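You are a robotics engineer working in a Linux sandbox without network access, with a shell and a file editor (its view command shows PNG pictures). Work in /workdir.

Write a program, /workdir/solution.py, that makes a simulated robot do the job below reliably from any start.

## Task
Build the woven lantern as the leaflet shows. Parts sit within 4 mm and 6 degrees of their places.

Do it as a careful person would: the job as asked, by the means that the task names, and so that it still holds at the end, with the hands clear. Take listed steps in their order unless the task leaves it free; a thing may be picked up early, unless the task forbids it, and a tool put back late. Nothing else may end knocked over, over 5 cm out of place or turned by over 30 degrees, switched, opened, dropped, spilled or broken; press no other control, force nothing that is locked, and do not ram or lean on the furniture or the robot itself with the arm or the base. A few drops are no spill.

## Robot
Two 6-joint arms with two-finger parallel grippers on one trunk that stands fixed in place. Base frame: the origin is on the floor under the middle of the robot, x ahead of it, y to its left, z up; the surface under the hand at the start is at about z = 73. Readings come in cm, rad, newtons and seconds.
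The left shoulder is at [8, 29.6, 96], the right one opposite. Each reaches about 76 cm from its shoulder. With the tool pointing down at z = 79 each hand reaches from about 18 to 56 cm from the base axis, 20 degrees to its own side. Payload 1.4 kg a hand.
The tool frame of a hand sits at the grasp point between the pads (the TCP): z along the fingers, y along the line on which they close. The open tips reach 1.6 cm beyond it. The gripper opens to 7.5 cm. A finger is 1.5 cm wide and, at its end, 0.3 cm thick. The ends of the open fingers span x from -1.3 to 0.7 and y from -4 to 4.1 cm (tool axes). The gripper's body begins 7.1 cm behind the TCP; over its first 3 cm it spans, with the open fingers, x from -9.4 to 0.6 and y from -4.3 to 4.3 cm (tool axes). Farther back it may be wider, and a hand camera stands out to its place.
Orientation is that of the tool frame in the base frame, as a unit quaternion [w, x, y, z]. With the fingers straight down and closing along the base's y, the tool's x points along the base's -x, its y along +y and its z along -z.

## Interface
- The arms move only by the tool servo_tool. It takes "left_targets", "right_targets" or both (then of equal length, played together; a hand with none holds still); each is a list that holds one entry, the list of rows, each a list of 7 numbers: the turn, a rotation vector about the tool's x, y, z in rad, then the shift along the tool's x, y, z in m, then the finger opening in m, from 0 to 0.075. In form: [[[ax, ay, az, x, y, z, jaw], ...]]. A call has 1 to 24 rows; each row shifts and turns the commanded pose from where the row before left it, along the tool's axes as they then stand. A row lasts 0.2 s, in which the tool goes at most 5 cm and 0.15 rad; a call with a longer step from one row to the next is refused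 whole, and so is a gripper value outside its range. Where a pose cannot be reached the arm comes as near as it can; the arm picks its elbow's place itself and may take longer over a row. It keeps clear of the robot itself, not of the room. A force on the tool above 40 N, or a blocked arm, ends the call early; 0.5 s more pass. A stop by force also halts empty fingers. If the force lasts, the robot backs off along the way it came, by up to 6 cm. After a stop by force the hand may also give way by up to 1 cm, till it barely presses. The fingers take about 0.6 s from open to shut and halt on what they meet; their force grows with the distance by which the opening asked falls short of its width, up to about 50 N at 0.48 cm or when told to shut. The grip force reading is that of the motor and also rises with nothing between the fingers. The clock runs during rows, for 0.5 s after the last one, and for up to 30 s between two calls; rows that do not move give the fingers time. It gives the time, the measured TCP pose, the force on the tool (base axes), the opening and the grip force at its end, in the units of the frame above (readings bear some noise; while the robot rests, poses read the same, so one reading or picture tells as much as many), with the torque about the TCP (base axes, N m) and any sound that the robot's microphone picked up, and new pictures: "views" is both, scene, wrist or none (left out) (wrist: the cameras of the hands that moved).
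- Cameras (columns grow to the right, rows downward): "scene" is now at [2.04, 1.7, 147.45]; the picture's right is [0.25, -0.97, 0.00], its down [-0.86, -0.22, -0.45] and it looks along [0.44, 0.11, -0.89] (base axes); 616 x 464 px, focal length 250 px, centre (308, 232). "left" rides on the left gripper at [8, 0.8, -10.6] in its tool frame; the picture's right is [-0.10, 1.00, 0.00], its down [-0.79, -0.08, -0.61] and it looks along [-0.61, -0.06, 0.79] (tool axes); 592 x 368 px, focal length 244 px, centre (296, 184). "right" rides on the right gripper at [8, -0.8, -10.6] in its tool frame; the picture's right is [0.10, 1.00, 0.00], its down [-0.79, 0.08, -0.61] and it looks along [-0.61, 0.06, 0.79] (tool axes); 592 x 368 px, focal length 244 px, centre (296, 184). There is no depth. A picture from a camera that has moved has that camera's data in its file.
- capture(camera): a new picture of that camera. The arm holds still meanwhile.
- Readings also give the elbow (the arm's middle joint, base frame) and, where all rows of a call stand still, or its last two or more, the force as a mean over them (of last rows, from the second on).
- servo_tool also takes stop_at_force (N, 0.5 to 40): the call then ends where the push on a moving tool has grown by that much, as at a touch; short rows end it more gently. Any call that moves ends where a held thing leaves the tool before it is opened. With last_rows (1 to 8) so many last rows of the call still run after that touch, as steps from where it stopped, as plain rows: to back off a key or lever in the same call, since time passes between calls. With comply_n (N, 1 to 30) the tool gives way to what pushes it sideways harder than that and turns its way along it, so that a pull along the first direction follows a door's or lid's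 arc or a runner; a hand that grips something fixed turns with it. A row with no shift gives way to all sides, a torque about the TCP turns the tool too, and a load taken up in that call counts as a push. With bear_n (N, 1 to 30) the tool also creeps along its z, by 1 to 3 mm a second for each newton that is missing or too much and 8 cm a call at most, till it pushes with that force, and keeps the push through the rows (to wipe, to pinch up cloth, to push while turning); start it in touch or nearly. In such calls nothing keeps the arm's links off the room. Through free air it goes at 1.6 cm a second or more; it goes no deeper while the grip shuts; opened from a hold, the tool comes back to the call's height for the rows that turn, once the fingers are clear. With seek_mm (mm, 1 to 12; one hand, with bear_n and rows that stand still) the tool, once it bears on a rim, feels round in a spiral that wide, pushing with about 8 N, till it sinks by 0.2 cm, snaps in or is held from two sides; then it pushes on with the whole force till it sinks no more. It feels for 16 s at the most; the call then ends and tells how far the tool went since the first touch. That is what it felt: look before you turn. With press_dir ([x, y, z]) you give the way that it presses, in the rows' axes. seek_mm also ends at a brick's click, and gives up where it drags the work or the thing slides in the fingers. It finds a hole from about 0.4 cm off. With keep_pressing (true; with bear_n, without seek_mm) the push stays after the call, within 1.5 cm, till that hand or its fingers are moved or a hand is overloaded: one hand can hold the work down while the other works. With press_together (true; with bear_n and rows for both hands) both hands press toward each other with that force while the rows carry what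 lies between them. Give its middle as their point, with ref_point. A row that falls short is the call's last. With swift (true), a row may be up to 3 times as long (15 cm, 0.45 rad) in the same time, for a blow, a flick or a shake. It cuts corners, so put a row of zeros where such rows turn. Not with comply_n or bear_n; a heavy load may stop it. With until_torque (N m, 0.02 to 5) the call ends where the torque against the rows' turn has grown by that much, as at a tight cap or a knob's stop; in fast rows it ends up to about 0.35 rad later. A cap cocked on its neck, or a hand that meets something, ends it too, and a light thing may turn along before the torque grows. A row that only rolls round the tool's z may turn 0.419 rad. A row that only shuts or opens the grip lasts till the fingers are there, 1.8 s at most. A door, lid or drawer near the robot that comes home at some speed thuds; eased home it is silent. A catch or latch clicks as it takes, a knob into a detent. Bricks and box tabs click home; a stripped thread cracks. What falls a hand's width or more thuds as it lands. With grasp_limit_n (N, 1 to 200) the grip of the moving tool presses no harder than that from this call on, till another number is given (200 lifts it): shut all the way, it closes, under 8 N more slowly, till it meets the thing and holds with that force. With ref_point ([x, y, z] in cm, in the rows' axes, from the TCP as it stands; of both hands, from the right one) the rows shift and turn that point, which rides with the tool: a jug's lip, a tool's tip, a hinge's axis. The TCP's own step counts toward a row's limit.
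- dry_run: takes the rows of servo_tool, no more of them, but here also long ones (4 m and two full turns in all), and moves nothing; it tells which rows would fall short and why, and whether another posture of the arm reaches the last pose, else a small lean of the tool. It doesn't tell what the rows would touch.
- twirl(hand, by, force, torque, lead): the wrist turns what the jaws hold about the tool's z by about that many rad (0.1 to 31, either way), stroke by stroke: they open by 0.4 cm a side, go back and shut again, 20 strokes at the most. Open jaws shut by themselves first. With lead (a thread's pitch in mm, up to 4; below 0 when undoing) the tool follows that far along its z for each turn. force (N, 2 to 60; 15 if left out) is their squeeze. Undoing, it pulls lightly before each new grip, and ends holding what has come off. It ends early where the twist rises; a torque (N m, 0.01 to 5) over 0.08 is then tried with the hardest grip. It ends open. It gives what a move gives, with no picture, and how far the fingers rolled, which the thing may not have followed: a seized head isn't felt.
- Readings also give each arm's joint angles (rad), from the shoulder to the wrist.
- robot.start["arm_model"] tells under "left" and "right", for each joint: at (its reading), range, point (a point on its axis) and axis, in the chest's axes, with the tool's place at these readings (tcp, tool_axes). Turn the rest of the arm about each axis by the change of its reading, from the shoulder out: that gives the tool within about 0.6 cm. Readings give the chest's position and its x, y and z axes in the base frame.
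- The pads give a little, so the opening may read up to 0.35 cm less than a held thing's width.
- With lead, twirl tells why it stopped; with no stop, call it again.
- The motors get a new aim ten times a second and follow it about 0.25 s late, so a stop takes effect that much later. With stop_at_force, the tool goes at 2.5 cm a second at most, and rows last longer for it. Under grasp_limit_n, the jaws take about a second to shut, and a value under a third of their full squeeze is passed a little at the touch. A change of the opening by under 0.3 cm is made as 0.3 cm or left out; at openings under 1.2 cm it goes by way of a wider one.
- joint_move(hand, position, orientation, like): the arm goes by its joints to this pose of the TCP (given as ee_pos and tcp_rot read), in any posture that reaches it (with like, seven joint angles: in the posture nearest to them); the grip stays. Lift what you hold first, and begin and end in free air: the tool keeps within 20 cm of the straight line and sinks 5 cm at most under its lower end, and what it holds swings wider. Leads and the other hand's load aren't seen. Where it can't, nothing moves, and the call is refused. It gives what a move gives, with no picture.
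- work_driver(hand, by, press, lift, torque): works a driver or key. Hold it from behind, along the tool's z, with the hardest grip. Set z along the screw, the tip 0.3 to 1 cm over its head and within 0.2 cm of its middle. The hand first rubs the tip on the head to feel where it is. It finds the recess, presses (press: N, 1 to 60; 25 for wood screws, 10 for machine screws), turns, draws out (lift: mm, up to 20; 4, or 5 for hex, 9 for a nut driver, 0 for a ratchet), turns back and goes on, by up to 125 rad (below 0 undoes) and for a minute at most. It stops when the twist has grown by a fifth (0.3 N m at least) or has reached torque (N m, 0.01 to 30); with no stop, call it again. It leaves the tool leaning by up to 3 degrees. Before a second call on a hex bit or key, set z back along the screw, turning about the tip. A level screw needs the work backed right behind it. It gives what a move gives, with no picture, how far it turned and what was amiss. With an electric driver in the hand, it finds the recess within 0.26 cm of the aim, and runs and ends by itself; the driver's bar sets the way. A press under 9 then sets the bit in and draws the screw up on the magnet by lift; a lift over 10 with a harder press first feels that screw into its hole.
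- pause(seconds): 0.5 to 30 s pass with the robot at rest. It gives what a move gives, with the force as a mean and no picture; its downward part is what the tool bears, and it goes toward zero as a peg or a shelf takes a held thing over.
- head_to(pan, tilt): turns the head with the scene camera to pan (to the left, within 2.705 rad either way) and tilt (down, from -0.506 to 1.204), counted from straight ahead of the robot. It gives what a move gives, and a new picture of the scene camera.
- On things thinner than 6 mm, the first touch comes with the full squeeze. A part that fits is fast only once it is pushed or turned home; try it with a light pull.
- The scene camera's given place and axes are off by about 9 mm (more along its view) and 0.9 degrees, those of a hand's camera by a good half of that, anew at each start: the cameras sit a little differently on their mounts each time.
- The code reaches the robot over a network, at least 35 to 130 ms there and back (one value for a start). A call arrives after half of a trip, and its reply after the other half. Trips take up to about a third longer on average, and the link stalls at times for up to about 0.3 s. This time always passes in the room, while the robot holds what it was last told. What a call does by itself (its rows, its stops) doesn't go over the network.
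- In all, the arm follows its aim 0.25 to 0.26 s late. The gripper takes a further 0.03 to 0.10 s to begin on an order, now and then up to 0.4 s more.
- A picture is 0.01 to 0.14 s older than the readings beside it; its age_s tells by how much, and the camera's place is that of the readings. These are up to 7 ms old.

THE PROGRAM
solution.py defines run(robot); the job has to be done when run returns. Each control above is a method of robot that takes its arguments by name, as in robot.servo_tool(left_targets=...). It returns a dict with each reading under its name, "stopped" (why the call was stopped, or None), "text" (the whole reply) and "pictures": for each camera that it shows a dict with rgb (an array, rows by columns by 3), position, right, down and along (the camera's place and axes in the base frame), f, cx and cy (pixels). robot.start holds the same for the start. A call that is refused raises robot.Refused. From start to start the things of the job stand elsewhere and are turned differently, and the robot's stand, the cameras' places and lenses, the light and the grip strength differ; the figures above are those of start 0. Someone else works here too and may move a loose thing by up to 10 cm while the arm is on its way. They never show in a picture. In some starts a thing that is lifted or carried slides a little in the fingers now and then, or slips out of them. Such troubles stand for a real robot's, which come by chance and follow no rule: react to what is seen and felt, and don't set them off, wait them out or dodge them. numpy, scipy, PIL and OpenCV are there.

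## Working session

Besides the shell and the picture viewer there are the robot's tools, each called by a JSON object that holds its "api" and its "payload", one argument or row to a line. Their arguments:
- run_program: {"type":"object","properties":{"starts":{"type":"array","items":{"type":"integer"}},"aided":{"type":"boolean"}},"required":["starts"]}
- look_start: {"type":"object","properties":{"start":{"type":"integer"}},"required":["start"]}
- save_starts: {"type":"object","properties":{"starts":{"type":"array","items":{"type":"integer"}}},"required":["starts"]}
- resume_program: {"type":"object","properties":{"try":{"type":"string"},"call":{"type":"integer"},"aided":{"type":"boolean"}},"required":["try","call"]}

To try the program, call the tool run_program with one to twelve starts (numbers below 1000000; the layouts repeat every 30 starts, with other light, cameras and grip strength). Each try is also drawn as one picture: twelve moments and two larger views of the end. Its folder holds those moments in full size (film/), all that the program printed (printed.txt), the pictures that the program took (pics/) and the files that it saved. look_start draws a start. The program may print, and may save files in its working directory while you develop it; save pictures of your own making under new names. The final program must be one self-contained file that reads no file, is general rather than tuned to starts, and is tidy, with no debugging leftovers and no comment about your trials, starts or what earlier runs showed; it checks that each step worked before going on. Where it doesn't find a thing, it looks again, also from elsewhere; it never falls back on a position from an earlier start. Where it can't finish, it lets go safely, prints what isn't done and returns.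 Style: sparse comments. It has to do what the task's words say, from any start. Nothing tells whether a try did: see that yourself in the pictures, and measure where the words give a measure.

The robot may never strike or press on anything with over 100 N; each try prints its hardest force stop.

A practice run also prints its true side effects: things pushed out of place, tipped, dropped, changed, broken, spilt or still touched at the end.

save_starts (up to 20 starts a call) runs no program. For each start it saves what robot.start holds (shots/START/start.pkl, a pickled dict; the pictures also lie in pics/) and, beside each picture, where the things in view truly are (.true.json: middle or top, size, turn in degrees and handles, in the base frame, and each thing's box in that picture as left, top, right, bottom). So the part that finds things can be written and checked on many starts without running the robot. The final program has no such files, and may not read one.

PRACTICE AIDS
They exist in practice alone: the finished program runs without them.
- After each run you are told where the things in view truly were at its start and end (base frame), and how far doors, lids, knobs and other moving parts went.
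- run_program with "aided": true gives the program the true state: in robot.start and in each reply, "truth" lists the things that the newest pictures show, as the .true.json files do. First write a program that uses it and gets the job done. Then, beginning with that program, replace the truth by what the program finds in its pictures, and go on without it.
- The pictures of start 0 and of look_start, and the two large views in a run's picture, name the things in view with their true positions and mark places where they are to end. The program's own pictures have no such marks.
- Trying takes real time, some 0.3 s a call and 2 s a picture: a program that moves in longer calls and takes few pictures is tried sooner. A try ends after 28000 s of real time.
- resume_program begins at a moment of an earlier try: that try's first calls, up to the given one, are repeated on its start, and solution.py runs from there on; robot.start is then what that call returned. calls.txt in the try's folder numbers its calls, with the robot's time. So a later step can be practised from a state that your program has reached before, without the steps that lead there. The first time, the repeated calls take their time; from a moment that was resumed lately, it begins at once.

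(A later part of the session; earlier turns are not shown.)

```bash
cd /workdir; cat src/f_calib.py src/h_parts.py
```

```text
class Sighting:
    """The steps that tell where the things and the hands truly are."""

    def furnish(self):
        """Builds the room's solids from what is known."""
        self.solids.clear()
        self.solids["table"] = lambda P: P[..., 2] - TABLE
        self.solids["sill"] = lambda P: 82 - P[..., 0]
        self.solids["leaflet"] = leaflet_solid(self.leaflet)
        self.solids["foot"] = drum(self.foot[:3, 3], FOOT_R, FOOT_TOP + 0.2)
        self.solids["ring"] = drum(self.foot[:3, 3], 2.4, RING_TOP + 5.7 * ("candle" in self.placed))
        self.solids["block"] = box(self.rack @ pose(-2.5 * Z), RACK_PLATE + 2.5 * Z)
        self.solids.update({("rack", slot): rib_solid(self.racked(slot)) for slot in self.slots})
        self.solids.update({("rib", hole): rib_solid(self.planted(hole)) for hole in self.holes})
        self.solids.update({name: SHAPES[name].solid(self.seat(name)) for name in self.placed})
        self.solids.update({name: SHAPES[name].solid(T) for name, T in self.at.items()})

    def scene_views(self):
        for hand in self.hands:
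            hand.park()
        for pan, tilt in ((0.25, 1.0), (0, 1.1), (0.5, 0.9)):
            picture = self.robot.head_to(pan=pan, tilt=tilt)["pictures"]["scene"]
            yield View(picture, shifted(View(picture).T, self.scene_error))

    def table_views(self, hidden=NO_BALLS):
        """The hands' pictures from all over the table, each with the spot that it is aimed at; the likeliest first."""
        likely = np.array([self.foot[:3, 3], *self.left.slips, *self.right.slips])[:, :2]
        spots = spots_in(22, 60, -66, 62, 18)
        for spot in sorted(spots, key=lambda spot: np.linalg.norm(spot[:2] - likely, axis=1).min()):
            hand = self.left if spot[1] > -20 else self.right
            self.ready(hand)
            if self.look_at(hand, spot, 0, 0.1, 22):
                yield hand.view(hidden), spot

    def get_bearings(self):
        """Finds everything with the scene camera, then calibrates the left hand on the foot and the rack."""
        self.scene_error = np.zeros(3)
        for view in self.scene_views():
            found, rack, leaflet = search_table(view, SHAPES), search_rack(view), search_leaflet(view)
            if "foot" in found and rack is not None and leaflet is not None:
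                break
        else:
            raise Trouble("the foot, the rack or the leaflet is not to be seen")
        self.foot, self.rack, self.leaflet = shifted(found.pop("foot"), (FOOT_TOP - TABLE) * Z), rack, leaflet
        self.at, seen = found, self.foot
        self.furnish()
        self.foot, self.rack = self.calibrate_hand(self.left, [
            (self.foot, find_foot, ((0, 0, 17), (0.7, 0.35, 14), (0, 0.6, 16), (-0.7, 0.35, 14))),
            (self.rack, find_rack, ((0, 0.3, 20), (0.5, 0.6, 19)))], [0.02, 1, 1])
        self.scene_error = offset(seen, self.foot)[3:]
        self.note("bearings", self.foot[:3, 3], self.rack[:3, 3], self.scene_error, list(found))
        self.leaflet = shifted(leaflet, self.scene_error)
        self.at = {name: shifted(T, self.scene_error) for name, T in found.items()}
        self.furnish()

    def ready(self, hand):
        """Makes way for this hand, and calibrates it on the rack before its first use."""
        hand.other.park()
        if not hand.calibrated:
            views = (0, 0.15, 22), (0.7, 0.45, 19), (0, 0.7, 20), (-0.7, 0.45, 19)
            self.calibrate_hand(hand, [(self.rack, find_rack, views)], [0.002, 0.05, 0.05])

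    def calibrate_hand(self, hand, marks, doubt):
        """Looks at marks, given as (pose, finder, views), from several sides; returns their poses."""
        fingers = fit_fingers(View(self.robot.start["pictures"][hand.side], hand.nominal_mount), hand.first_gap)
        hand.mount, sightings, poses = inv(fingers[0]) @ hand.nominal_mount, [], [mark[0] for mark in marks]
        for mark, (_, find, views) in enumerate(marks):
            for yaw, tilt, distance in views:
                if self.look_at(hand, poses[mark][:3, 3], yaw, tilt, distance):
                    view = hand.view()
                    T, information, quality = find(view, poses[mark])
                    self.note("sight", hand.side, mark, offset(poses[mark], T), quality)
                    if quality > 0.5:
                        sightings.append((mark, hand.read, view.T, T, information))
                        fit = calibrate(hand.arm, hand.nominal_mount, fingers, sightings, poses, doubt)
                        hand.mount, poses, misfit = fit
            if 2 * sum(sighting[0] == mark for sighting in sightings) < len(views):
                raise Trouble("the hand's camera does not find the foot or the rack")
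        self.note("zero", np.degrees(hand.arm.zero), hand.arm.shift, misfit)
        if misfit > 2.5:
            raise Trouble("the sightings do not agree")
        hand.calibrated = True
        return poses

    def lookout(self, hand, spot, yaw, tilt, distance, ignore=()):
        """Angles from which the hand's camera sees the spot well, as near as may be to the pose asked."""
        changes = np.mgrid[-1.6:1.61:0.4, -0.8:0.81:0.2, 0:13:4].reshape(3, -1).T
        screens = [solid for name, solid in self.solids.items() if isinstance(name, str) and name not in ignore]
        for swing, more, farther in changes[np.argsort(np.abs(changes) @ [1.1, 1.3, 0.07], kind="stable")]:
            R = attitude(hand.arm.bearing(spot) + yaw + swing + 0.3 * np.sin(2 * hand.retries), tilt + more)
            T = pose(spot - R @ [-2, 0, distance + farther], R)
            sight = line(spot + 2 * Z, (T @ hand.mount)[:3, 3], 1.0)[4:]
            if min(solid(sight).min() for solid in screens) > 1 and PLATE(sight).min() > 3:
                q = hand.arm.ik(T, spare=0.1)
                if q is not None and hand.clearance(q, jaw=7.5) > (2 if hand.calibrated else 4):
                    return q
        return None

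    def look_at(self, hand, *where):
        q = self.lookout(hand, *where)
        if q is not None:
            hand.travel(q, 1.8 if hand.calibrated else 3.5, jaw=7.5, rest=1, picture=True)
        return q is not None

    def locate(self, hand, name):
        """Takes a close look at a loose part, and further looks if it does not lie as it should."""
        near, views, score = self.at[name], [], 0
        for yaw, distance in ((0, 13), (0.8, 20), (-0.8, 20)):
            if score < 0.6 and self.look_at(hand, near[:3, 3], yaw, 0.3, distance, [name]):
                views.append(hand.view(NO_BALLS))
                T, score = find_part(views[-1], SHAPES[name], near, 4)
                self.note("locate", hand.side, name, offset(near, T)[3:], score)
        del self.at[name]
        if score < 0.6 and views:
            taken = [*self.at.values(), *map(self.seat, self.placed)]
            T, score = find_fallen_part(views, SHAPES[name], near, taken)
            self.note("fallen", name, T[:3, 3], T[:3, 2], score)
        if score > 0.52:
            self.at[name] = T
        self.furnish()
        return name in self.at

    def survey(self, name=None):
        """Looks for all loose parts anew, and for the named one from other places too."""
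        names = [other for other in list(SHAPES)[1:] if other not in self.placed]
        for view in itertools.chain(self.scene_views(), (view for view, _ in self.table_views())):
            found = search_table(view, names)
            free = lambda T: min(self.solids[thing](T[:3, 3] + Z) for thing in ("foot", "block", "leaflet")) > 0
            self.at.update({other: T for other, T in found.items() if free(T)})
            self.furnish()
            self.note("survey", {n: T[:2, 3] for n, T in found.items()})
            if name is None or name in self.at:
                return
            names = [name]
        raise Trouble(f"the {name} is nowhere to be seen")

    def lantern_views(self):
        """Pictures of the lantern from two sides, set right by the foot's rim."""
        hand, where = self.left, (0.3, 25, self.lantern())
        self.ready(hand)
        views = [hand.view(NO_BALLS) for yaw in (0.8, -0.8) if self.look_at(hand, self.foot[:3, 3], yaw, *where)]
        foot, quality = anchor(views, self.foot, [self.solids[name] for name in self.placed])
        self.note("anchor", offset(self.foot, foot)[3:5], round(quality, 2))
        if len(views) < 2 or quality < 0.2:
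            raise Trouble("the foot is not in its place")
        self.foot = foot
        self.furnish()
        return views

    def apex_view(self):
        """A picture from the point that the ribs lean toward."""
        hand, options = self.left, []
        self.ready(hand)
        for z, yaw, tilt in itertools.product((106.5, 108, 109.5), np.arange(-2.25, 2.3, 0.25), (-0.28, -0.35, -0.5)):
            R = attitude(hand.arm.bearing(self.foot[:3, 3]) + yaw, tilt)
            T = pose([*self.foot[:2, 3], z] - R @ hand.mount[:3, 3], R)
            options.append((0.1 * abs(yaw) + 0.02 * abs(z - 108) + 0.2 * abs(tilt + 0.35), [T], T))
        T, room = hand.choose(options, 2.2, jaw=7.5)
        if room < 1.2:
            raise Trouble("the lantern cannot be seen from above")
        hand.go(T, jaw=7.5, rest=1, picture=True)
        return hand.view()

    def refind_foot(self):
        """Looks for the foot round its last place. Once a band hides its holes, only its rim is to be trusted."""
        self.ready(self.left)
        bare = len(self.placed) < 2
        for yaw in (0, 0.7, -0.7):
            if self.look_at(self.left, self.foot[:3, 3], yaw, 0.3, 20, self.lantern()):
                T, _, quality = find_foot(self.left.view(), self.foot, 11)
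                self.note("foot", offset(self.foot, turned_like(T, self.foot)), quality)
                if quality > (0.4 if bare else 0.2):
                    facing = turned_like(T, self.foot) if bare else self.foot
                    self.foot = pose([*T[:2, 3], FOOT_TOP], turn(heading(facing[:3, 0]) * Z))
                    self.furnish()
                    return self.count_ribs() if bare else self.lantern_views()
        raise Trouble("the foot is not to be seen")


def grip_on(name, yaw, tilt, side):
    """The tool's pose in a part's frame: across the candle, spread in the crown's hole, or on a band's wall."""
    shape, R = SHAPES[name], attitude(yaw, tilt)
    if name == "candle":
        return pose((shape.height - 1.5) * Z - R @ [-0.4, 0, 0.5], R)
    if name == "crown":
        return pose((shape.height - 1.1) * Z - R @ [0, 0, 1.6], R)
    R, z = turn(yaw * Z) @ turn(side * LEAN * X) @ attitude(0, tilt), shape.height - 0.8
    wall = z * Z + np.interp(z, *shape.profile.T[::-1]) * side * level(yaw + np.pi / 2)
    return pose(wall - R @ [np.interp(tilt, (-0.45, 0, 0.9), (-1.3, -0.55, 0.15)), 0, 0.85], R)


def way_off(tool):
    """The shift that takes the tool off a part: up, or back along the fingers where they point at the trunk."""
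    return 4.5 * (tool[:3, 2] / tool[2, 2] if tool[0, 2] < -0.3 else Z)


def jaws_for(name):
    """The openings for coming up to a part, for holding it and for letting it go."""
    return {"candle": (6.2, 0, 5.0), "crown": (0.6, 3.2, 0.6)}.get(name, (3.0, 0, 1.4))


def grips_for(name):
    """(cost, tilt, side) of the grips that hold a part well."""
    tilts = [20, 10, 30, 0, 40] + (name != "crown") * [50, -12, -25] + (name == "candle") * [55, 59, -38, -45]
    rate, sides = {"candle": 0.01, "crown": 0.03}.get(name, 0.015), (1, -1) if "band" in name else (1,)
    return [(rate * abs(tilt - 20), np.radians(tilt), side) for tilt in tilts for side in sides]


class Parts:
    """The steps that pick up the round parts and put them on the foot. The right hand only brings them nearer."""

    def seat(self, name):
        height = 0 if name == "candle" else 0.2 + 2.9 * STACK.index(name)
        return pose(self.foot[:3, 3] + height * Z)

    def lantern(self):
        return ["foot", "ring", *self.placed, *(("rib", hole) for hole in self.holes)]

    def pick_plan(self, hand, name, T, grips):
        """The tool's pose for picking up a part that lies at T, and its clearance."""
        toppled, options = T[2, 2] < 0.5, []
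        ahead = heading(T[2, :3]) if toppled else hand.arm.bearing(T[:3, 3])
        for cost, tilt, side in grips:
            for yaw in [np.pi * (tilt > 0)] if toppled else np.radians(np.arange(-100, 101, 12.5)):
                tool = T @ grip_on(name, ahead + yaw, tilt, side)
                options.append((cost + 0.4 * abs(yaw) * (not toppled), [tool, shifted(tool, way_off(tool))], tool))
        wide = jaws_for(name)[0]
        return hand.choose(options, 1.3, [name, "arm"] + ["table"] * (not toppled), wide, swept_balls(wide))

    def slide(self, tool):
        """How far above its seat a band has to be let go, so that the hand keeps clear of the ribs."""
        balls, heights = moved(hand_balls(1.4), tool), np.arange(17, 0.1, -0.2)
        balls = balls[np.linalg.norm(balls[:, :2] - self.foot[:2, 3], axis=1) < 7 + balls[:, 3]]
        P = balls[:, :3] + heights[:, None, None] * Z
        room = np.min([(self.solids["rib", hole](P) - balls[:, 3]).min(1) for hole in self.holes], 0)
        return heights[np.minimum.accumulate(room) > 0.3].min(initial=17)

    def put_plan(self, name, held):
        """The part's poses over the lantern and where it is let go, and the clearance."""
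        hand, seat, options = self.left, self.seat(name), []
        facing = heading(inv(held)[:3, 1]) - np.pi / 2
        hover = (RING_TOP + 1.4 if name == "candle" else 92.8) - seat[2, 3]
        for yaw in np.radians(np.arange(-90, 91, 7.5)):
            T = seat @ pose(R=turn((hand.arm.bearing(seat[:3, 3]) + yaw - facing) * Z))
            slide = self.slide(T @ inv(held)) if "band" in name else 0.15 * (name == "crown")
            poses = shifted(T, hover * Z), shifted(T, slide * Z)
            options.append((0.4 * abs(yaw) + 0.25 * slide, [P @ inv(held) for P in poses], poses))
        return hand.choose(options, 1.3, self.lantern() + [name, "arm"], jaws_for(name)[2], NO_BALLS)

    def fitting_grips(self, name):
        """The grips with which the left hand can put a part in its place, with the cost of doing so."""
        fitting = []
        for cost, tilt, side in grips_for(name):
            if name == "candle" and not 0 <= tilt < 0.9:
                continue
            held = inv(grip_on(name, 0, tilt, side))
            poses, room = self.put_plan(name, held)
            spare = self.put_plan(name, held @ pose(-Z, turn(0.05 * Y)))[1] if room > 0.8 else 0
            if spare > 0.5:
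                fitting.append((cost + 0.25 * (poses[1][2, 3] - self.seat(name)[2, 3]), tilt, side))
        return fitting

    def carrier(self, name, fitting):
        """Which hand takes a part, the tool's pose for it, and whether it can go on to the lantern."""
        tool, room = self.pick_plan(self.left, name, self.at[name], fitting)
        if room > 0.8:
            return self.left, tool, True
        plans = [(hand, *self.pick_plan(hand, name, self.at[name], grips_for(name))) for hand in self.hands]
        merit = lambda plan: min(plan[2], 1.3) - 0.01 * plan[0].arm.distance(self.at[name])
        hand, other_tool, other_room = max(plans, key=merit)
        if room > max(other_room - 0.2, 0.2):
            return self.left, tool, True
        return hand, other_tool if other_room > 0.1 else None, False

    def fetch(self, name):
        """Ends with the part in the left hand; one that lies awkwardly is first set down nearer."""
        fitting = self.fitting_grips(name)
        for hand in self.hands:
            if name in hand.left_at:
                self.at.setdefault(name, hand.left_at.pop(name))
        for _ in range(5):
            if name not in self.at:
                self.survey(name)
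            hand = self.carrier(name, fitting)[0]
            self.ready(hand)
            if not self.locate(hand, name):
                continue
            chosen, tool, onward = self.carrier(name, fitting)
            if tool is None:
                raise Trouble(f"the {name} is out of reach")
            self.ready(chosen)
            self.pick(chosen, name, tool)
            if onward:
                return
            self.set_down(chosen, fitting)
        raise Trouble(f"the {name} cannot be got hold of")

    def pick(self, hand, name, tool):
        wide, tight, _ = jaws_for(name)
        hand.go(shifted(tool, way_off(tool)), jaw=wide, rest=1, picture=True)
        T, score = find_part(hand.view(NO_BALLS), SHAPES[name], self.at[name], 2)
        self.note("pick", hand.side, name, offset(self.at[name], T)[3:], round(score, 2), np.degrees(heading(tool[:3, 1]) - np.pi / 2), np.degrees(np.arcsin(-tool[2, 0])))
        if score < 0.28:
            raise Trouble(f"the {name} is not under the hand")
        tool = shifted(tool, offset(self.at[name], T)[3:])
        if np.linalg.norm(offset(hand.T, tool)[3:5]) > 0.4:
            hand.glide(shifted(tool, 0.85 * way_off(tool)), step=1.5)
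        hand.glide(tool, step=1.5)
        hand.settle(tool, 0.2)
        hand.seize(tight)
        hand.hold(name, inv(hand.T) @ T)
        del self.at[name]
        self.furnish()
        hand.rise(way_off(tool), rest=1, picture=True)
        self.see_load(hand)

    def see_load(self, hand):
        held, quality = find_held_part(hand.own_view(NO_BALLS), SHAPES[hand.holds], hand.held)
        self.note("held", hand.holds, hand.gap, offset(hand.held, held), round(quality, 2))
        if quality > 0.3:
            hand.hold(hand.holds, held)

    def free_spots(self, hand, radius):
        """Bare places on the table, the handiest first."""
        spots = spots_in(24, 52, -28, 60, 3)
        solids = [drum(T[:3, 3], SHAPES[name].radius, 80) for name, T in self.at.items()]
        solids += [self.solids[name] for name in ("foot", "block", "leaflet")]
        spots = spots[np.min([solid(spots + Z) for solid in solids], 0) > radius + 2.5]
        far = lambda hand: np.linalg.norm(spots[:, :2] - hand.arm.point[0, :2], axis=1)
        cost = np.abs(far(self.left) - 40) + np.maximum(far(hand) - 45, 0) + 0.5 * np.abs(spots[:, 0] - 32)
        return spots[np.argsort(cost)]

    def set_down(self, hand, fitting=None):
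        """Sets a part on the table, where the left hand can take it with a fitting grip."""
        name, facing = hand.holds, heading(inv(hand.held)[:3, 1]) - np.pi / 2
        for spot in self.free_spots(hand, SHAPES[name].radius)[:40]:
            options = []
            for yaw in np.radians(np.arange(-90, 91, 15)):
                tool = pose(spot + 0.25 * Z, turn((hand.arm.bearing(spot) + yaw - facing) * Z)) @ inv(hand.held)
                options.append((0.4 * abs(yaw), [tool, shifted(tool, 4.5 * Z)], tool))
            tool, room = hand.choose(options, 1.5, ["table"], jaws_for(name)[2], NO_BALLS)
            if room > 1 and (not fitting or self.pick_plan(self.left, name, pose(spot), fitting)[1] > 1.2):
                break
        else:
            raise Trouble(f"there is no place to set the {name} down")
        self.note("set down", hand.side, name, spot)
        hand.go(shifted(tool, 4.5 * Z), rest=1, picture=True)
        place = tool @ hand.held
        self.see_load(hand)
        tool = place @ inv(hand.held)
        hand.glide(tool, step=1.2)
        hand.settle(tool, 0.2, hand.held[:3, 3])
        hand.let_go(jaws_for(name)[2])
        hand.rise(4.5 * Z)
        self.at[name] = pose(spot)
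        self.furnish()

    def lay_down_rib(self, hand):
        spots, options = self.free_spots(hand, 6)[:40:5], []
        for spot, yaw, lean in itertools.product(spots, np.arange(0, 6.2, 0.8), (1.5, 1, 0.5, 0)):
            for spin in np.arange(4) * np.pi / 2:
                tool = pose(spot + Z, turn(lean * level(yaw)) @ turn(spin * Z)) @ inv(hand.held)
                options.append((-0.5 * lean, [tool], tool))
        tool, room = hand.choose(options, 0.5)
        if room < 0.2:
            raise Trouble("there is no place to lay the rib down")
        hand.go(tool)
        hand.let_go(3)
        hand.rise(4 * Z)

    def hover(self, name):
        """Brings the load over its place and sees how it lies in the fingers; returns where it is let go."""
        hand = self.left
        self.ready(hand)
        for move in (hand.go, hand.glide):
            poses, room = self.put_plan(name, hand.held)
            if room < 0.2:
                raise Trouble(f"the {name} lies badly in the fingers")
            before = hand.held
            move(poses[0] @ inv(hand.held), rest=1, picture=True)
            self.see_load(hand)
            if np.linalg.norm(offset(before, hand.held) * [7, 7, 7, 1, 1, 1]) < 0.5:
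                break
        return poses[1]

    def add_candle(self):
        hand = self.left
        self.fetch("candle")
        seat = self.hover("candle")
        for attempt in range(6):
            view = hand.view(moved([[0, 0, z, 2.0] for z in (0.5, 2, 3.5, 5)], hand.T @ hand.held))
            foot, _, quality = fit_outline([view], self.foot, foot_outline, (8, 5, 3, 2), [0.01] * 3 + [0.5] * 3)
            self.note("ring", offset(self.foot, foot), round(quality, 2))
            if quality < 0.4:
                raise Trouble("the foot is not in its place")
            mouth = apply(foot, (RING_TOP - FOOT_TOP) * Z) + 0.04 * max(attempt - 1, 0) * level(2.4 * attempt)
            at = lambda height: pose(mouth + height * Z, seat[:3, :3]) @ inv(hand.held)
            if self.insert(at, mouth, Z, 1.4) > 0.65:
                break
            hand.glide(at(1.4), step=0.7, rest=1, picture=True)
            self.see_load(hand)
        else:
            raise Trouble("the candle does not go into the ring")
        hand.let_go(jaws_for("candle")[2])
        hand.rise(5.5 * Z, rest=1, picture=True)
        elsewhere = (self.look_at(hand, mouth, yaw, 0.3, 18, ["ring"]) and self.candle_stands() for yaw in (0.7, -0.7))
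        if not self.candle_stands() and not any(elsewhere):
            raise Trouble("the candle does not stand in the ring")
        self.placed.append("candle")
        self.furnish()

    def candle_stands(self):
        outline, spread = SHAPES["candle"].outline, [1e-3] * 3 + [0.05] * 3
        T, _, quality = fit_outline([self.left.view(NO_BALLS)], self.seat("candle"), outline, (6, 4, 3), spread)
        self.note("candle", offset(self.seat("candle"), T)[3:], round(quality, 2))
        return quality > 0.4 and np.linalg.norm(offset(self.seat("candle"), T)) < 0.7

    def add_ring(self, name):
        """Lowers a band or the crown over the ribs as far as the hand can follow, and lets it go."""
        hand = self.left
        if name not in self.placed and name not in self.at:
            self.placed += [name] * (name in self.stack_offsets([name]))
        if name not in self.placed:
            self.fetch(name)
            low = self.hover(name)
            self.note("slide", name, round(low[2, 3] - self.seat(name)[2, 3], 1))
            hand.glide(low @ inv(hand.held), step=1.5)
            hand.settle(low @ inv(hand.held), 0.1, hand.held[:3, 3], 6)
            self.note("off", apply(hand.T, hand.held[:3, 3]) - low[:3, 3])
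            hand.let_go(jaws_for(name)[2])
            hand.rise((93.5 - low[2, 3]) * Z)
            self.placed.append(name)
        self.furnish()
        self.true_up()

    def stack_offsets(self, names):
        """How far each of these parts lies off the lantern's middle, if it is seen at the height of its seat."""
        views, offsets = self.lantern_views(), {}
        solids = {name: self.solids[name] for name in self.lantern()}
        for name in reversed(names):
            shape, seat = SHAPES[name], self.seat(name)
            off, quality = find_stacked_part(views, shape, seat, [solids[other] for other in solids if other != name])
            self.note("   stack", name, off[:2], round(quality, 2))
            if quality > 0.3 and not ribs_show(views, shape, seat):
                offsets[name], solids[name] = off * [1, 1, 0], shape.solid(shifted(seat, off))
        return offsets

    def true_up(self):
        """Pushes what has landed off the middle to its place, from the bottom up.

        The ribs centre the lowest band, and the narrow one is hidden once the red one lies on it.
        """
        top, pushed, way, deeper = self.placed[-1], None, None, 0
        names = [name for name in self.placed[2:-1] if name != "narrow openwork band"] + [top]
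        for allowed in np.linspace(0.18, 0.3, 9):
            offsets = self.stack_offsets(names)
            if top not in offsets:
                raise Trouble(f"the {self.placed.pop()} is not on its seat")
            for name, off in reversed(offsets.items()):
                size = np.linalg.norm(off)
                if name != STACK[0] and size > (allowed if name == top else 0.3):
                    again = name == pushed and unit(off) @ way > 0.7
                    pushed, way, deeper = name, unit(off), deeper + 0.6 * size if again else 0.15
                    if self.push(name, way, deeper):
                        break
                    if size > 0.38:
                        raise Trouble(f"the {name} lies off the middle, out of the fingers' reach")
            else:
                return
        raise Trouble("the bands do not stay in the middle")

    def push_options(self, name, way):
        """Poses in which the tips of the shut fingers just touch a seated part, from about this side."""
        seat, balls, bearing = self.seat(name), hand_balls(0), self.left.arm.bearing(self.foot[:3, 3])
        tips, shape = balls[balls[:, 2] > 1], SHAPES[name]
        asides, yaws = np.arange(-1.05, 1.1, 0.35), np.arange(-1.6, 1.7, 0.4)
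        for aside, yaw, tilt, lean in itertools.product(asides, yaws, (0, 0.4, 0.8), (0, 0.3, 0.6)):
            out = level(heading(way) + aside)
            R = turn(lean * np.cross(Z, out)) @ attitude(bearing + yaw, tilt)
            tip = tips[np.argmin(tips[:, :3] @ R.T @ out)]
            reach = np.interp(1.2, *shape.profile.T[::-1]) + shape.skin + tip[3]
            T = pose(seat[:3, 3] + 1.2 * Z + reach * out - R @ tip[:3], R)
            gaps = self.solids[name](apply(T, balls[:, :3])) - balls[:, 3]
            if gaps[balls[:, 2] < 0].min() > 0.25:
                T = shifted(T, -gaps.min() * out)
                cost = 0.45 * abs(aside) + 0.1 * (abs(yaw) + tilt + abs(lean - 0.3))
                yield cost, [T, shifted(T, 2.2 * out)], (T, out, tip[:3])

    def push(self, name, way, deeper):
        hand = self.left
        choice, room = hand.choose(self.push_options(name, way), 0.8, [name], 0)
        self.note("push", name, way[:2], round(deeper, 2), round(room, 2))
        if room < 0.4:
            return False
        T, out, tip = choice
        T = shifted(T, -deeper * out)
        hand.go(shifted(T, 2.2 * out), margin=1.5, jaw=0)
        hand.glide(shifted(T, 0.9 * out), step=1)
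        hand.shove(T, tip, -out)
        hand.glide(shifted(T, 2.2 * out), step=1)
        return True
```

```bash
cd /workdir; for r in runs/045_* runs/046_*; do echo $r $(grep head_to $r/calls.txt | tr '\n' ';') $(ls $r/pics | grep scene.png | tr '\n' ' ') $(ls $r/pics/*.png | wc -l); done; cat runs/046_start211/pics/007_left.json; cat src/g_ribs.py
```

```text
runs/045_start201 4 12.6 s head_to;366 750.6 s head_to; 000_scene.png 006_scene.png 415_scene.png 101
runs/045_start202 3 11.8 s head_to; 000_scene.png 005_scene.png 87
runs/045_start205 3 11.9 s head_to; 000_scene.png 005_scene.png 96
runs/045_start207 5 13.6 s head_to;335 688.8 s head_to; 000_scene.png 007_scene.png 381_scene.png 102
runs/045_start217 3 10.6 s head_to; 000_scene.png 004_scene.png 98
runs/045_start222 3 10.1 s head_to; 000_scene.png 004_scene.png 106
runs/046_start210 3 11.6 s head_to; 000_scene.png 004_scene.png 95
runs/046_start211 4 13.2 s head_to; 000_scene.png 006_scene.png 107
runs/046_start214 4 13.1 s head_to;488 1065.7 s head_to; 000_scene.png 006_scene.png 542_scene.png 134
runs/046_start224 4 12.8 s head_to;23 99.4 s head_to; 000_scene.png 006_scene.png 034_scene.png 114
runs/046_start233 3 9.7 s head_to; 000_scene.png 004_scene.png 122
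runs/046_start238 3 11.0 s head_to; 000_scene.png 004_scene.png 101
{"position": [25.33, 23.73, 102.77], "right": [0.4374, 0.8993, -0.0026], "down": [0.7116, -0.3443, 0.6124], "along": [0.5498, -0.2697, -0.7905], "f": 244.1, "cx": 296.0, "cy": 184.0, "age_s": 0.089}def top_grip(slant, point=(-0.2, 0, 0.3), depth=1.1):
    """A rib's pose in the frame of a tool that holds it by its top, its tip slanted toward the camera."""
    R = attitude(0, slant).T
    return pose(point - (RIB_LEN - depth) * R[:, 2], R)


class Ribs:
    """The steps that carry the ribs from the rack to the foot. Only the left hand plants them."""

    def racked(self, slot):
        return pose(apply(self.rack, RACK_HOLES[slot] - RACK_DEPTH * Z))

    def planted(self, hole, more=0.04):
        """The pose of a rib that stands in this hole of the foot, and leans by more than the hole does."""
        out = self.foot[:3, :3] @ around(8)[hole]
        R = turn((LEAN + more) * np.cross(out, Z) - self.holes.get(hole, 0) / RIB_LEN * out)
        return pose(self.foot[:3, 3] + HOLE_CIRCLE * out, R) @ pose(-HOLE_DEPTH * Z)

    def top_grips(self, hand):
        """Grips on a rib's top, the best first. The left hand has to see the rib's tip and reach the next hole."""
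        if hand is self.right:
            return [top_grip(slant) for slant in np.radians([30, 38, 22, 46])]
        camera = View(self.robot.start["pictures"]["left"], hand.mount)
        grips = [top_grip(slant) for slant in np.radians(np.arange(25, 10, -0.5))]
        grips = [min(grips, key=lambda held: abs(camera.pixel(held[:3, 3])[1] - row)) for row in (36, 27, 20)]
        seat = self.planted(self.next_hole()) @ pose(Z, turn(hand.arm.bearing(self.foot[:3, 3]) * Z))
        return [held for held in grips if hand.arm.ik(seat @ inv(held), spare=0.18) is not None] or grips[-1:]

    def next_hole(self):
        return max(set(range(8)) - set(self.holes), key=lambda hole: self.left.arm.distance(self.planted(hole)))

    def draw_plan(self, hand, slot, rib):
        """The poses above, on and after the grip of a rib in the rack, with that grip; and their clearance."""
        bearing, options = hand.arm.bearing(rib[:3, 3]), []
        steps = pose(3.3 * Z, turn(-0.04 * Y)), pose(), pose(3.8 * Z, turn(-0.045 * Y))
        for rank, held in enumerate(self.top_grips(hand)):
            for yaw in np.radians([0, 12, -12, 25, -25, 40, -40]):
                poses = [rib @ pose(R=turn((bearing + yaw) * Z)) @ step @ inv(held) for step in steps]
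                options.append((0.6 * abs(yaw) + 0.15 * rank, poses, (*poses, held)))
        return hand.choose(options, 1.2, [("rack", slot), "arm"], 2.8)

    def add_rib(self):
        if len(self.holes) == 8:
            return
        if not self.left.holds and not self.right.holds:
            self.fetch_rib()
        if self.left.holds and not self.good_grip:
            self.hand_over(self.left)
        if self.right.holds:
            self.hand_over(self.right)
        self.plant_rib(self.next_hole())

    def fetch_rib(self):
        if len(self.slots) + len(self.holes) < 8 and self.fetch_stray(6 if self.slots else None):
            return
        self.slots = self.slots or set(range(8))
        self.furnish()
        for least, hand in itertools.product((0.7, 0.3), self.hands):
            for slot in sorted(self.slots, key=lambda slot: hand.arm.distance(self.racked(slot))):
                if self.draw_plan(hand, slot, self.racked(slot))[1] > least and self.draw_rib(hand, slot):
                    return
        raise Trouble("no rib is to be found in reach")

    def draw_rib(self, hand, slot):
        """Draws the rib from this slot of the rack, if there is one."""
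        self.ready(hand)
        first = self.draw_plan(hand, slot, self.racked(slot))[0]
        if first is None:
            return False
        hand.go(first[0], jaw=2.8, rest=1, picture=True)
        rib, sure = find_standing_rib(hand.view(), self.racked(slot))
        self.note("rack", hand.side, slot, apply(rib, RIB_LEN * Z) - self.racked(slot)[:3, 3], sure)
        if sure > 0.9:
            _, grip, lifted, held = self.draw_plan(hand, slot, rib)[0] or first
            self.grasp_rib(hand, grip, held)
            hand.glide(lifted, step=1.2)
        self.slots.remove(slot)
        self.furnish()
        return sure > 0.9

    def grasp_rib(self, hand, grip, held, lying=False):
        hand.glide(shifted(grip, lying * Z), step=1.5)
        hand.settle(shifted(grip, lying * Z), 0.15)
        if lying:
            hand.nudge(np.r_[0, 0, 0, -1.3 * Z], step=0.5)
        hand.seize(0, 1)
        hand.hold("rib", shifted(held, (inv(hand.T) @ grip)[:3, 3] * [1, 0, 1]))
        self.good_grip = not lying

    def fetch_stray(self, looks):
        """Searches the table for a rib that has fallen, and picks it up."""
        rack_sides = [(x, y, z, 0.7) for x in (-4.4, 4.4) for y in range(-9, 10) for z in (0, -1.5, -3)]
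        ribs = [*map(self.racked, self.slots), *map(self.planted, self.holes)]
        standing = np.vstack([moved(rack_sides, self.rack), *map(rib_balls, ribs)])
        for view, spot in itertools.islice(self.table_views(standing), looks):
            score, ends = search_lying_rib(view, spot, 18)
            near = ends.mean(0)
            self.note("stray?", spot[:2], round(score, 2), near[:2])
            if score <= 0.36:
                continue
            for hand in sorted(self.hands, key=lambda hand: hand.arm.distance(pose(near))):
                self.ready(hand)
                sides = (0.7, 0.3, 18), (-0.7, 0.3, 18), (0, -0.2, 18)
                views = [hand.view(standing) for side in sides if self.look_at(hand, near, *side)]
                rib, sure = find_lying_rib(views, near) if len(views) > 1 else (None, 0)
                plan, room = hand.choose(self.stray_options(rib) if sure > 0.35 else [], 1, ["table", "arm"], 2.4)
                self.note("stray", hand.side, round(sure, 2), round(room, 2), rib is not None and apply(rib, [0 * Z, RIB_LEN * Z]).ravel())
                if room > 0.1:
                    grip, held, way_out = plan
                    hand.go(shifted(grip, 5 * Z), jaw=2.4)
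                    self.grasp_rib(hand, grip, held, lying=True)
                    hand.glide(shifted(grip, way_out + 0.4 * Z), step=1)
                    hand.rise(5 * Z)
                    return True
        return False

    def stray_options(self, rib):
        """Grips from above on a fallen rib, each with the shift along it that draws it from under the planted ones."""
        middle, heights = apply(rib, RIB_LEN / 2 * Z), np.arange(2, 18, 0.5)[:, None, None] * Z
        ways = list(itertools.product((3, 5.5, 8), (0, 0.35, -0.35, 0.7, -0.7), (1, -1), (0, 0.35, -0.35)))
        cage = [self.solids["table"], *(self.solids["rib", hole] for hole in self.holes)]
        for up in (rib[:3, 2], -rib[:3, 2]):
            swept = line(middle - RIB_LEN / 2 * up, middle + RIB_LEN / 2 * up, 0.5) + heights
            pull = next((d for d in range(0, 18, 2) if min(solid(swept + d * up).min() for solid in cage) > RIB_R), 18)
            for depth, tilt, flip, spin in ways:
                side = flip * unit(np.cross(Z, up))
                held = top_grip(flip * (np.pi / 2 + tilt), (0, 0, 1.1 + 0.8 * abs(tilt)), depth)
                grip = pose(middle - RIB_LEN / 2 * up, np.c_[np.cross(side, up), side, up] @ turn(spin * Z)) @ inv(held)
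                poses = [shifted(grip, d * up + height * Z) for d in {0, pull / 2, pull} for height in (1, 5)]
                yield 0.03 * (depth + pull) + 0.4 * abs(tilt) + abs(spin), poses, (grip, held, pull * up)

    def meeting(self, giver):
        """How a rib is held out to the other hand: the giver's pose, the taker's poses and the taker's grip."""
        taker, best = giver.other, (0, None)
        held, across = self.top_grips(taker)[0], np.sign(taker.arm.point[0, 1])
        spins = [pose(R=turn(angle * Z)) for angle in np.radians(np.arange(0, 360, 20))]
        ways = list(itertools.product((0, 0.4, -0.4), (0, 0.4, -0.4), (34, 40)))
        for swing, rise, x in np.roll(ways, -giver.retries, 0):
            up = np.cos(rise) * level(across * (np.pi / 2 + swing)) + np.sin(rise) * Z
            rib = upright([x, 0, 107] - RIB_LEN / 2 * up, [x, 0, 107] + RIB_LEN / 2 * up)
            offers = [rib @ spin @ pose(RIB_LEN * Z, turn(np.pi * X)) @ inv(giver.held) for spin in spins]
            offer, room = giver.choose([(0, [T, T @ pose(-4 * Z)], T) for T in offers], 4, ["arm"])
            if room > best[0]:
                steps = [(pose(7 * Z, turn(s * 0.6 * Z)), pose(3.5 * Z), pose()) for s in (-1, 1)]
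                takes = [[rib @ spin @ step @ inv(held) for step in some] for spin in spins for some in steps]
                take, also = taker.choose([(0, poses, poses) for poses in takes], 4, ["arm"], 2.8)
                best = max(best, (min(room, also), (offer, take, held)), key=lambda option: option[0])
                if best[0] > 2.5:
                    break
        if best[1] is None:
            raise Trouble("the hands cannot meet")
        return best[1]

    def hand_over(self, giver):
        taker = giver.other
        if not taker.calibrated:
            self.ready(taker)
        self.ready(giver)
        offer, (aside, before, grip), held = self.meeting(giver)
        giver.go(offer, rest=1)
        rib = giver.T @ inv(offer) @ grip @ held
        taker.go(aside, jaw=2.8, rest=1, picture=True)
        views = [taker.view()]
        taker.glide(before, step=2.5, rest=1, picture=True)
        seen, sure = find_offered_rib(views + [taker.view()], rib)
        self.note("offer", giver.side, apply(seen, RIB_LEN * Z) - apply(rib, RIB_LEN * Z), offset(rib, seen)[:3], sure)
        if sure < 0.6:
            raise Trouble("the rib that is held out is not to be seen")
        self.grasp_rib(taker, seen @ pose(-0.5 * Z) @ inv(held), held)
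        giver.let_go(2.8)
        giver.rise(-4 * giver.T[:3, 2])
        giver.park()

    def hole_options(self, hole):
        """Ways to plant a rib: it hovers with its tip beside the hole, so that the camera sees both."""
        hand, seat = self.left, self.planted(hole, -0.01)
        mouth, bearing = apply(seat, HOLE_DEPTH * Z), hand.arm.bearing(seat[:3, 3])
        others = [solid for name, solid in self.solids.items() if name[0] == "rib" or name == "ring"]
        for yaw in np.radians(np.arange(-60, 61, 10)):
            R = seat[:3, :3] @ turn((bearing + yaw) * Z)
            eye = (pose(mouth, R) @ inv(hand.held) @ hand.mount)[:3, 3]
            sight = (eye - mouth) / ((eye - mouth) @ R[:, 2])
            for side, back in itertools.product((1, -1), (0, 0.06)):
                beside = 1.35 * side * R[:, 1]
                tip = mouth + 1.3 * sight + beside
                hover = upright(tip, mouth + 1.3 * sight + R @ [-back * RIB_LEN, 0, RIB_LEN], R)
                lines = np.vstack([line(end + sight, eye, 0.5) for end in (mouth, tip)])
                hidden = any(solid(lines).min() < 0.55 for solid in others)
                poses = [T @ inv(hand.held) for T in (hover, pose(mouth, R @ turn(-back * Y)), pose(seat[:3, 3], R))]
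                yield 0.5 * abs(yaw) + 3 * back + hidden, poses, (poses[0], R, back, sight, beside * [1, 1, 0])

    def plant_rib(self, hole):
        hand = self.left
        self.ready(hand)
        expected, early, felt, depth = apply(self.planted(hole), HOLE_DEPTH * Z), 0, False, 0
        for attempt in range(6):
            choice, room = hand.choose(self.hole_options(hole), 0.7, ["foot", "table"], 1.4, NO_BALLS)
            if room < -0.3:
                break
            hover, R, back, sight, beside = choice
            if attempt:
                hand.glide(hover, step=1, rest=1, picture=True)
            else:
                hand.go(hover, margin=1.5, rest=1, picture=True)
            held, sure, slide = find_held_rib(hand.own_view(), hand.held)
            hand.hold("rib", held)
            mouth, quality = find_hole(hand.view(), expected)
            self.note("over", hole, round(room, 2), mouth - expected, round(quality, 2), held[:3, 3], apply(held, RIB_LEN * Z), round(sure, 2), round(slide, 2))
            if quality < 0.4 or np.linalg.norm(mouth - expected) > 0.7:
                raise Trouble("a hole of the foot is not in its place")
            if sure < 0.25:
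                break
            inward = unit(np.cross(Z, R[:, 2]))

            def lower(aim):
                """Lowers the tip along the camera's line of sight, then along the hole."""
                def at(height):
                    tip, deep = aim + height * R[:, 2] + max(height, -0.15) * (sight - R[:, 2]), np.clip(-height, 0, 1)
                    return pose(tip, turn(0.03 * deep * inward) @ R @ turn(back * (deep - 1) * Y)) @ inv(held)
                return self.insert(at, aim, R[:, 2], 2.3), at(1)

            if not felt and (depth > 0.3 or not abs(slide) < 0.75):
                # The rib's reach is in doubt: a touch on the foot beside the hole tells it.
                early = np.fmax(slide, 0)
                depth, above = lower(mouth + beside + early * sight)
                hand.glide(shifted(above, -depth * sight), step=0.7)
                early, felt = early - depth, True
                self.note("felt", early)
                if abs(early) > 1.4:
                    break
            depth, above = lower(mouth + early * sight + 0.05 * max(attempt - 1, 0) * level(2.4 * attempt))
            if depth > (0.85 if felt else 1.15):
                return self.release_rib(hole, mouth - expected)
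            hand.glide(above, step=0.7)
            early -= np.clip(depth + 0.1, -0.5, 0.3) * (depth < 0.3)
        self.good_grip = False
        raise Trouble("a rib does not go into its hole")

    def insert(self, at, mouth, up, deepest):
        """Lowers the load in short steps along at(height) until it is held up; returns how deep it has got."""
        hand, tip = self.left, self.left.held[:3, 3]
        hand.glide(at(1.15), step=1)
        height = asked = (apply(hand.T, tip) - mouth) @ up
        waits = 0
        while hand.force @ up < (3.2 if height < 0.6 else 5.5) and height - asked < 0.8 and height > -deepest:
            aside = np.linalg.norm(apply(at(height), tip) - apply(hand.T, tip))
            wait = height > 0.1 and aside > 0.1 + 0.12 * height and waits < 7
            step = 0 if wait else 0.35 if height > 0.7 else 0.25
            gain = 0.6 if height > -0.3 else 0.3
            hand.nudge(offset(at(height), at(height - step)) + gain * hand.correction(at(height), tip))
            height, asked, waits = (apply(hand.T, tip) - mouth) @ up, asked - step, waits + wait
            self.note("   in", round(asked, 2), round(height, 2), apply(hand.T, tip) - apply(at(height), tip), round(hand.force @ up, 1))
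        hand.ease()
        return -height

    def release_rib(self, hole, error):
        """Leans the planted rib straight toward the middle, lets it go and sees that it stands."""
        hand, goal = self.left, shifted(self.planted(hole, 0.03), error)
        top, up = apply(hand.held, RIB_LEN * Z), goal[:3, 2]
        for _ in range(5):
            amiss = np.cross(up, np.cross(apply(goal, RIB_LEN * Z) - apply(hand.T, top), up))
            self.note("   top", amiss)
            if np.linalg.norm(amiss) < 0.14:
                break
            hand.nudge(0.7 * np.r_[np.cross(up, amiss) / RIB_LEN, amiss])
        hand.let_go(1.6)
        hand.rise(3.4 * up)
        self.holes[hole] = 0
        self.furnish()
        if set(self.holes) - set(self.count_ribs()):
            raise Trouble("a rib does not stand in its hole")

    def count_ribs(self):
        """Sees which holes hold a rib and how far each has slid sideways; returns their tops."""
        view = self.apex_view()
        holes = np.arange(8) if STACK[0] in self.placed else covered_holes(view, self.foot)
        tops = find_rib_tops(view, self.foot, holes, self.holes)
        P = np.reshape(list(tops.values()), (-1, 3)) - self.foot[:3, 3]
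        outs = around(8)[list(tops)] @ self.foot[:3, :3].T
        misfit = lambda c: np.r_[np.sum((P - c) * outs, 1) - c[2], 0.3 * (c - 2.7 * Z)]
        middle = least_squares(misfit, 2.7 * Z, loss="soft_l1", f_scale=0.05).x
        self.holes = dict(zip(tops, np.sum((P - middle) * np.cross(Z, outs), 1)))
        self.note("count", list(self.holes), np.array(list(self.holes.values())))
        self.furnish()
        return tops

    def true_ribs(self):
        """Sets those ribs right that have slid sideways in their holes."""
        more, pushed = np.zeros((8, 3)), {}
        for allowed in (0.25, 0.3, 0.35, 0.4, 0.42, 0.45, 0.5, 0.5, np.inf):
            tops = self.count_ribs()
            if len(tops) < 8:
                raise Trouble("not all ribs stand in the foot")
            for hole, side in pushed.items():
                more[hole, side] += np.clip(side * self.holes[hole], -0.3, 0.3)
            sides = {hole: int(np.sign(slid)) for hole, slid in self.holes.items() if abs(slid) > allowed}
            pushed = {hole: side for hole, side in sides.items() if self.straighten(hole, side, tops, more[hole, side])}
            if not pushed:
                return

    def straighten(self, hole, side, tops, more):
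        """Pushes a rib's top to its place with one finger, which slips in beside it from within the circle."""
        hand, beside, options = self.left, (hole + side) % 8, []
        place = tops[hole] - self.holes[hole] * np.cross(Z, self.foot[:3, :3] @ around(8)[hole])
        across = unit(tops[beside] - tops[hole])
        out = side * np.cross(across, Z)
        between = (tops[hole] + tops[beside]) / 2 - 0.12 * across
        end = place + (RIB_R - more) * across - 0.45 * out
        way = between - 1.9 * out + 2.5 * Z, between - 1.9 * out, between - 0.45 * out, end
        for facing, tilt, lean, y in itertools.product((out, -out), (0.35, 0.15, 0.55, 0), (0, 0.2, -0.2), (3.75, -4)):
            R = turn(lean * out) @ attitude(heading(facing), tilt)
            pad = np.array([-0.2, y * np.sign(R[:, 1] @ across), 0.85])
            poses = [pose(point - R @ pad, R) for point in way]
            cost = 0.5 * abs(tilt - 0.35) + abs(lean) + 0.05 * (y < 0) - 0.1 * facing @ level(hand.arm.bearing(end))
            options.append((cost, poses, (poses, pad)))
        choice, room = hand.choose(options, 0.5, [("rib", other) for other in self.holes], 7.5, NO_BALLS)
        self.note("straighten", hole, side, round(more, 2), round(room, 2))
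        if room < 0.1:
            return False
        (above, inside, slipped_in, pushed), pad = choice
        hand.go(above, margin=1.5, jaw=7.5)
        hand.glide(inside, step=1)
        hand.settle(inside, 0.1, pad)
        hand.glide(slipped_in, step=0.4)
        hand.shove(pushed, pad, -across)
        hand.glide(shifted(pushed, 0.45 * across), step=0.5)
        hand.rise(2.5 * Z)
        tops[hole], self.holes[hole] = place, 0
        self.furnish()
        return True
```

```bash
cd /workdir; cat > sheet.py <<'EOF'
import sys,cv2,glob,numpy as np
out=sys.argv[1]; rows=[]
for spec in sys.argv[2:]:
    r,n,before,after=spec.split(':'); n=int(n)
    fs=sorted(glob.glob(f'runs/{r}/pics/*.png'))
    num=[int(f.split('/')[-1].split('_')[0]) for f in fs]
    i=min(range(len(fs)),key=lambda k:abs(num[k]-n))
    ims=[]
    for f in fs[max(i-int(before),0):i+int(after)+1]:
        a=cv2.resize(cv2.imread(f),(396,246),interpolation=cv2.INTER_AREA)
        cv2.putText(a,r[4:]+' '+f.split('/')[-1][:-4],(5,18),0,0.55,(0,0,255),2)
        ims.append(a)
    rows+=ims
while len(rows)%4: rows.append(np.zeros_like(rows[0]))
cv2.imwrite(out,np.vstack([np.hstack(rows[i:i+4]) for i in range(0,len(rows),4)]))
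EOF
python3 sheet.py s1.png 045_start201:415:3:0 045_start207:381:3:0 046_start214:542:3:0 046_start224:34:3:0
```

```text
(no output)
```

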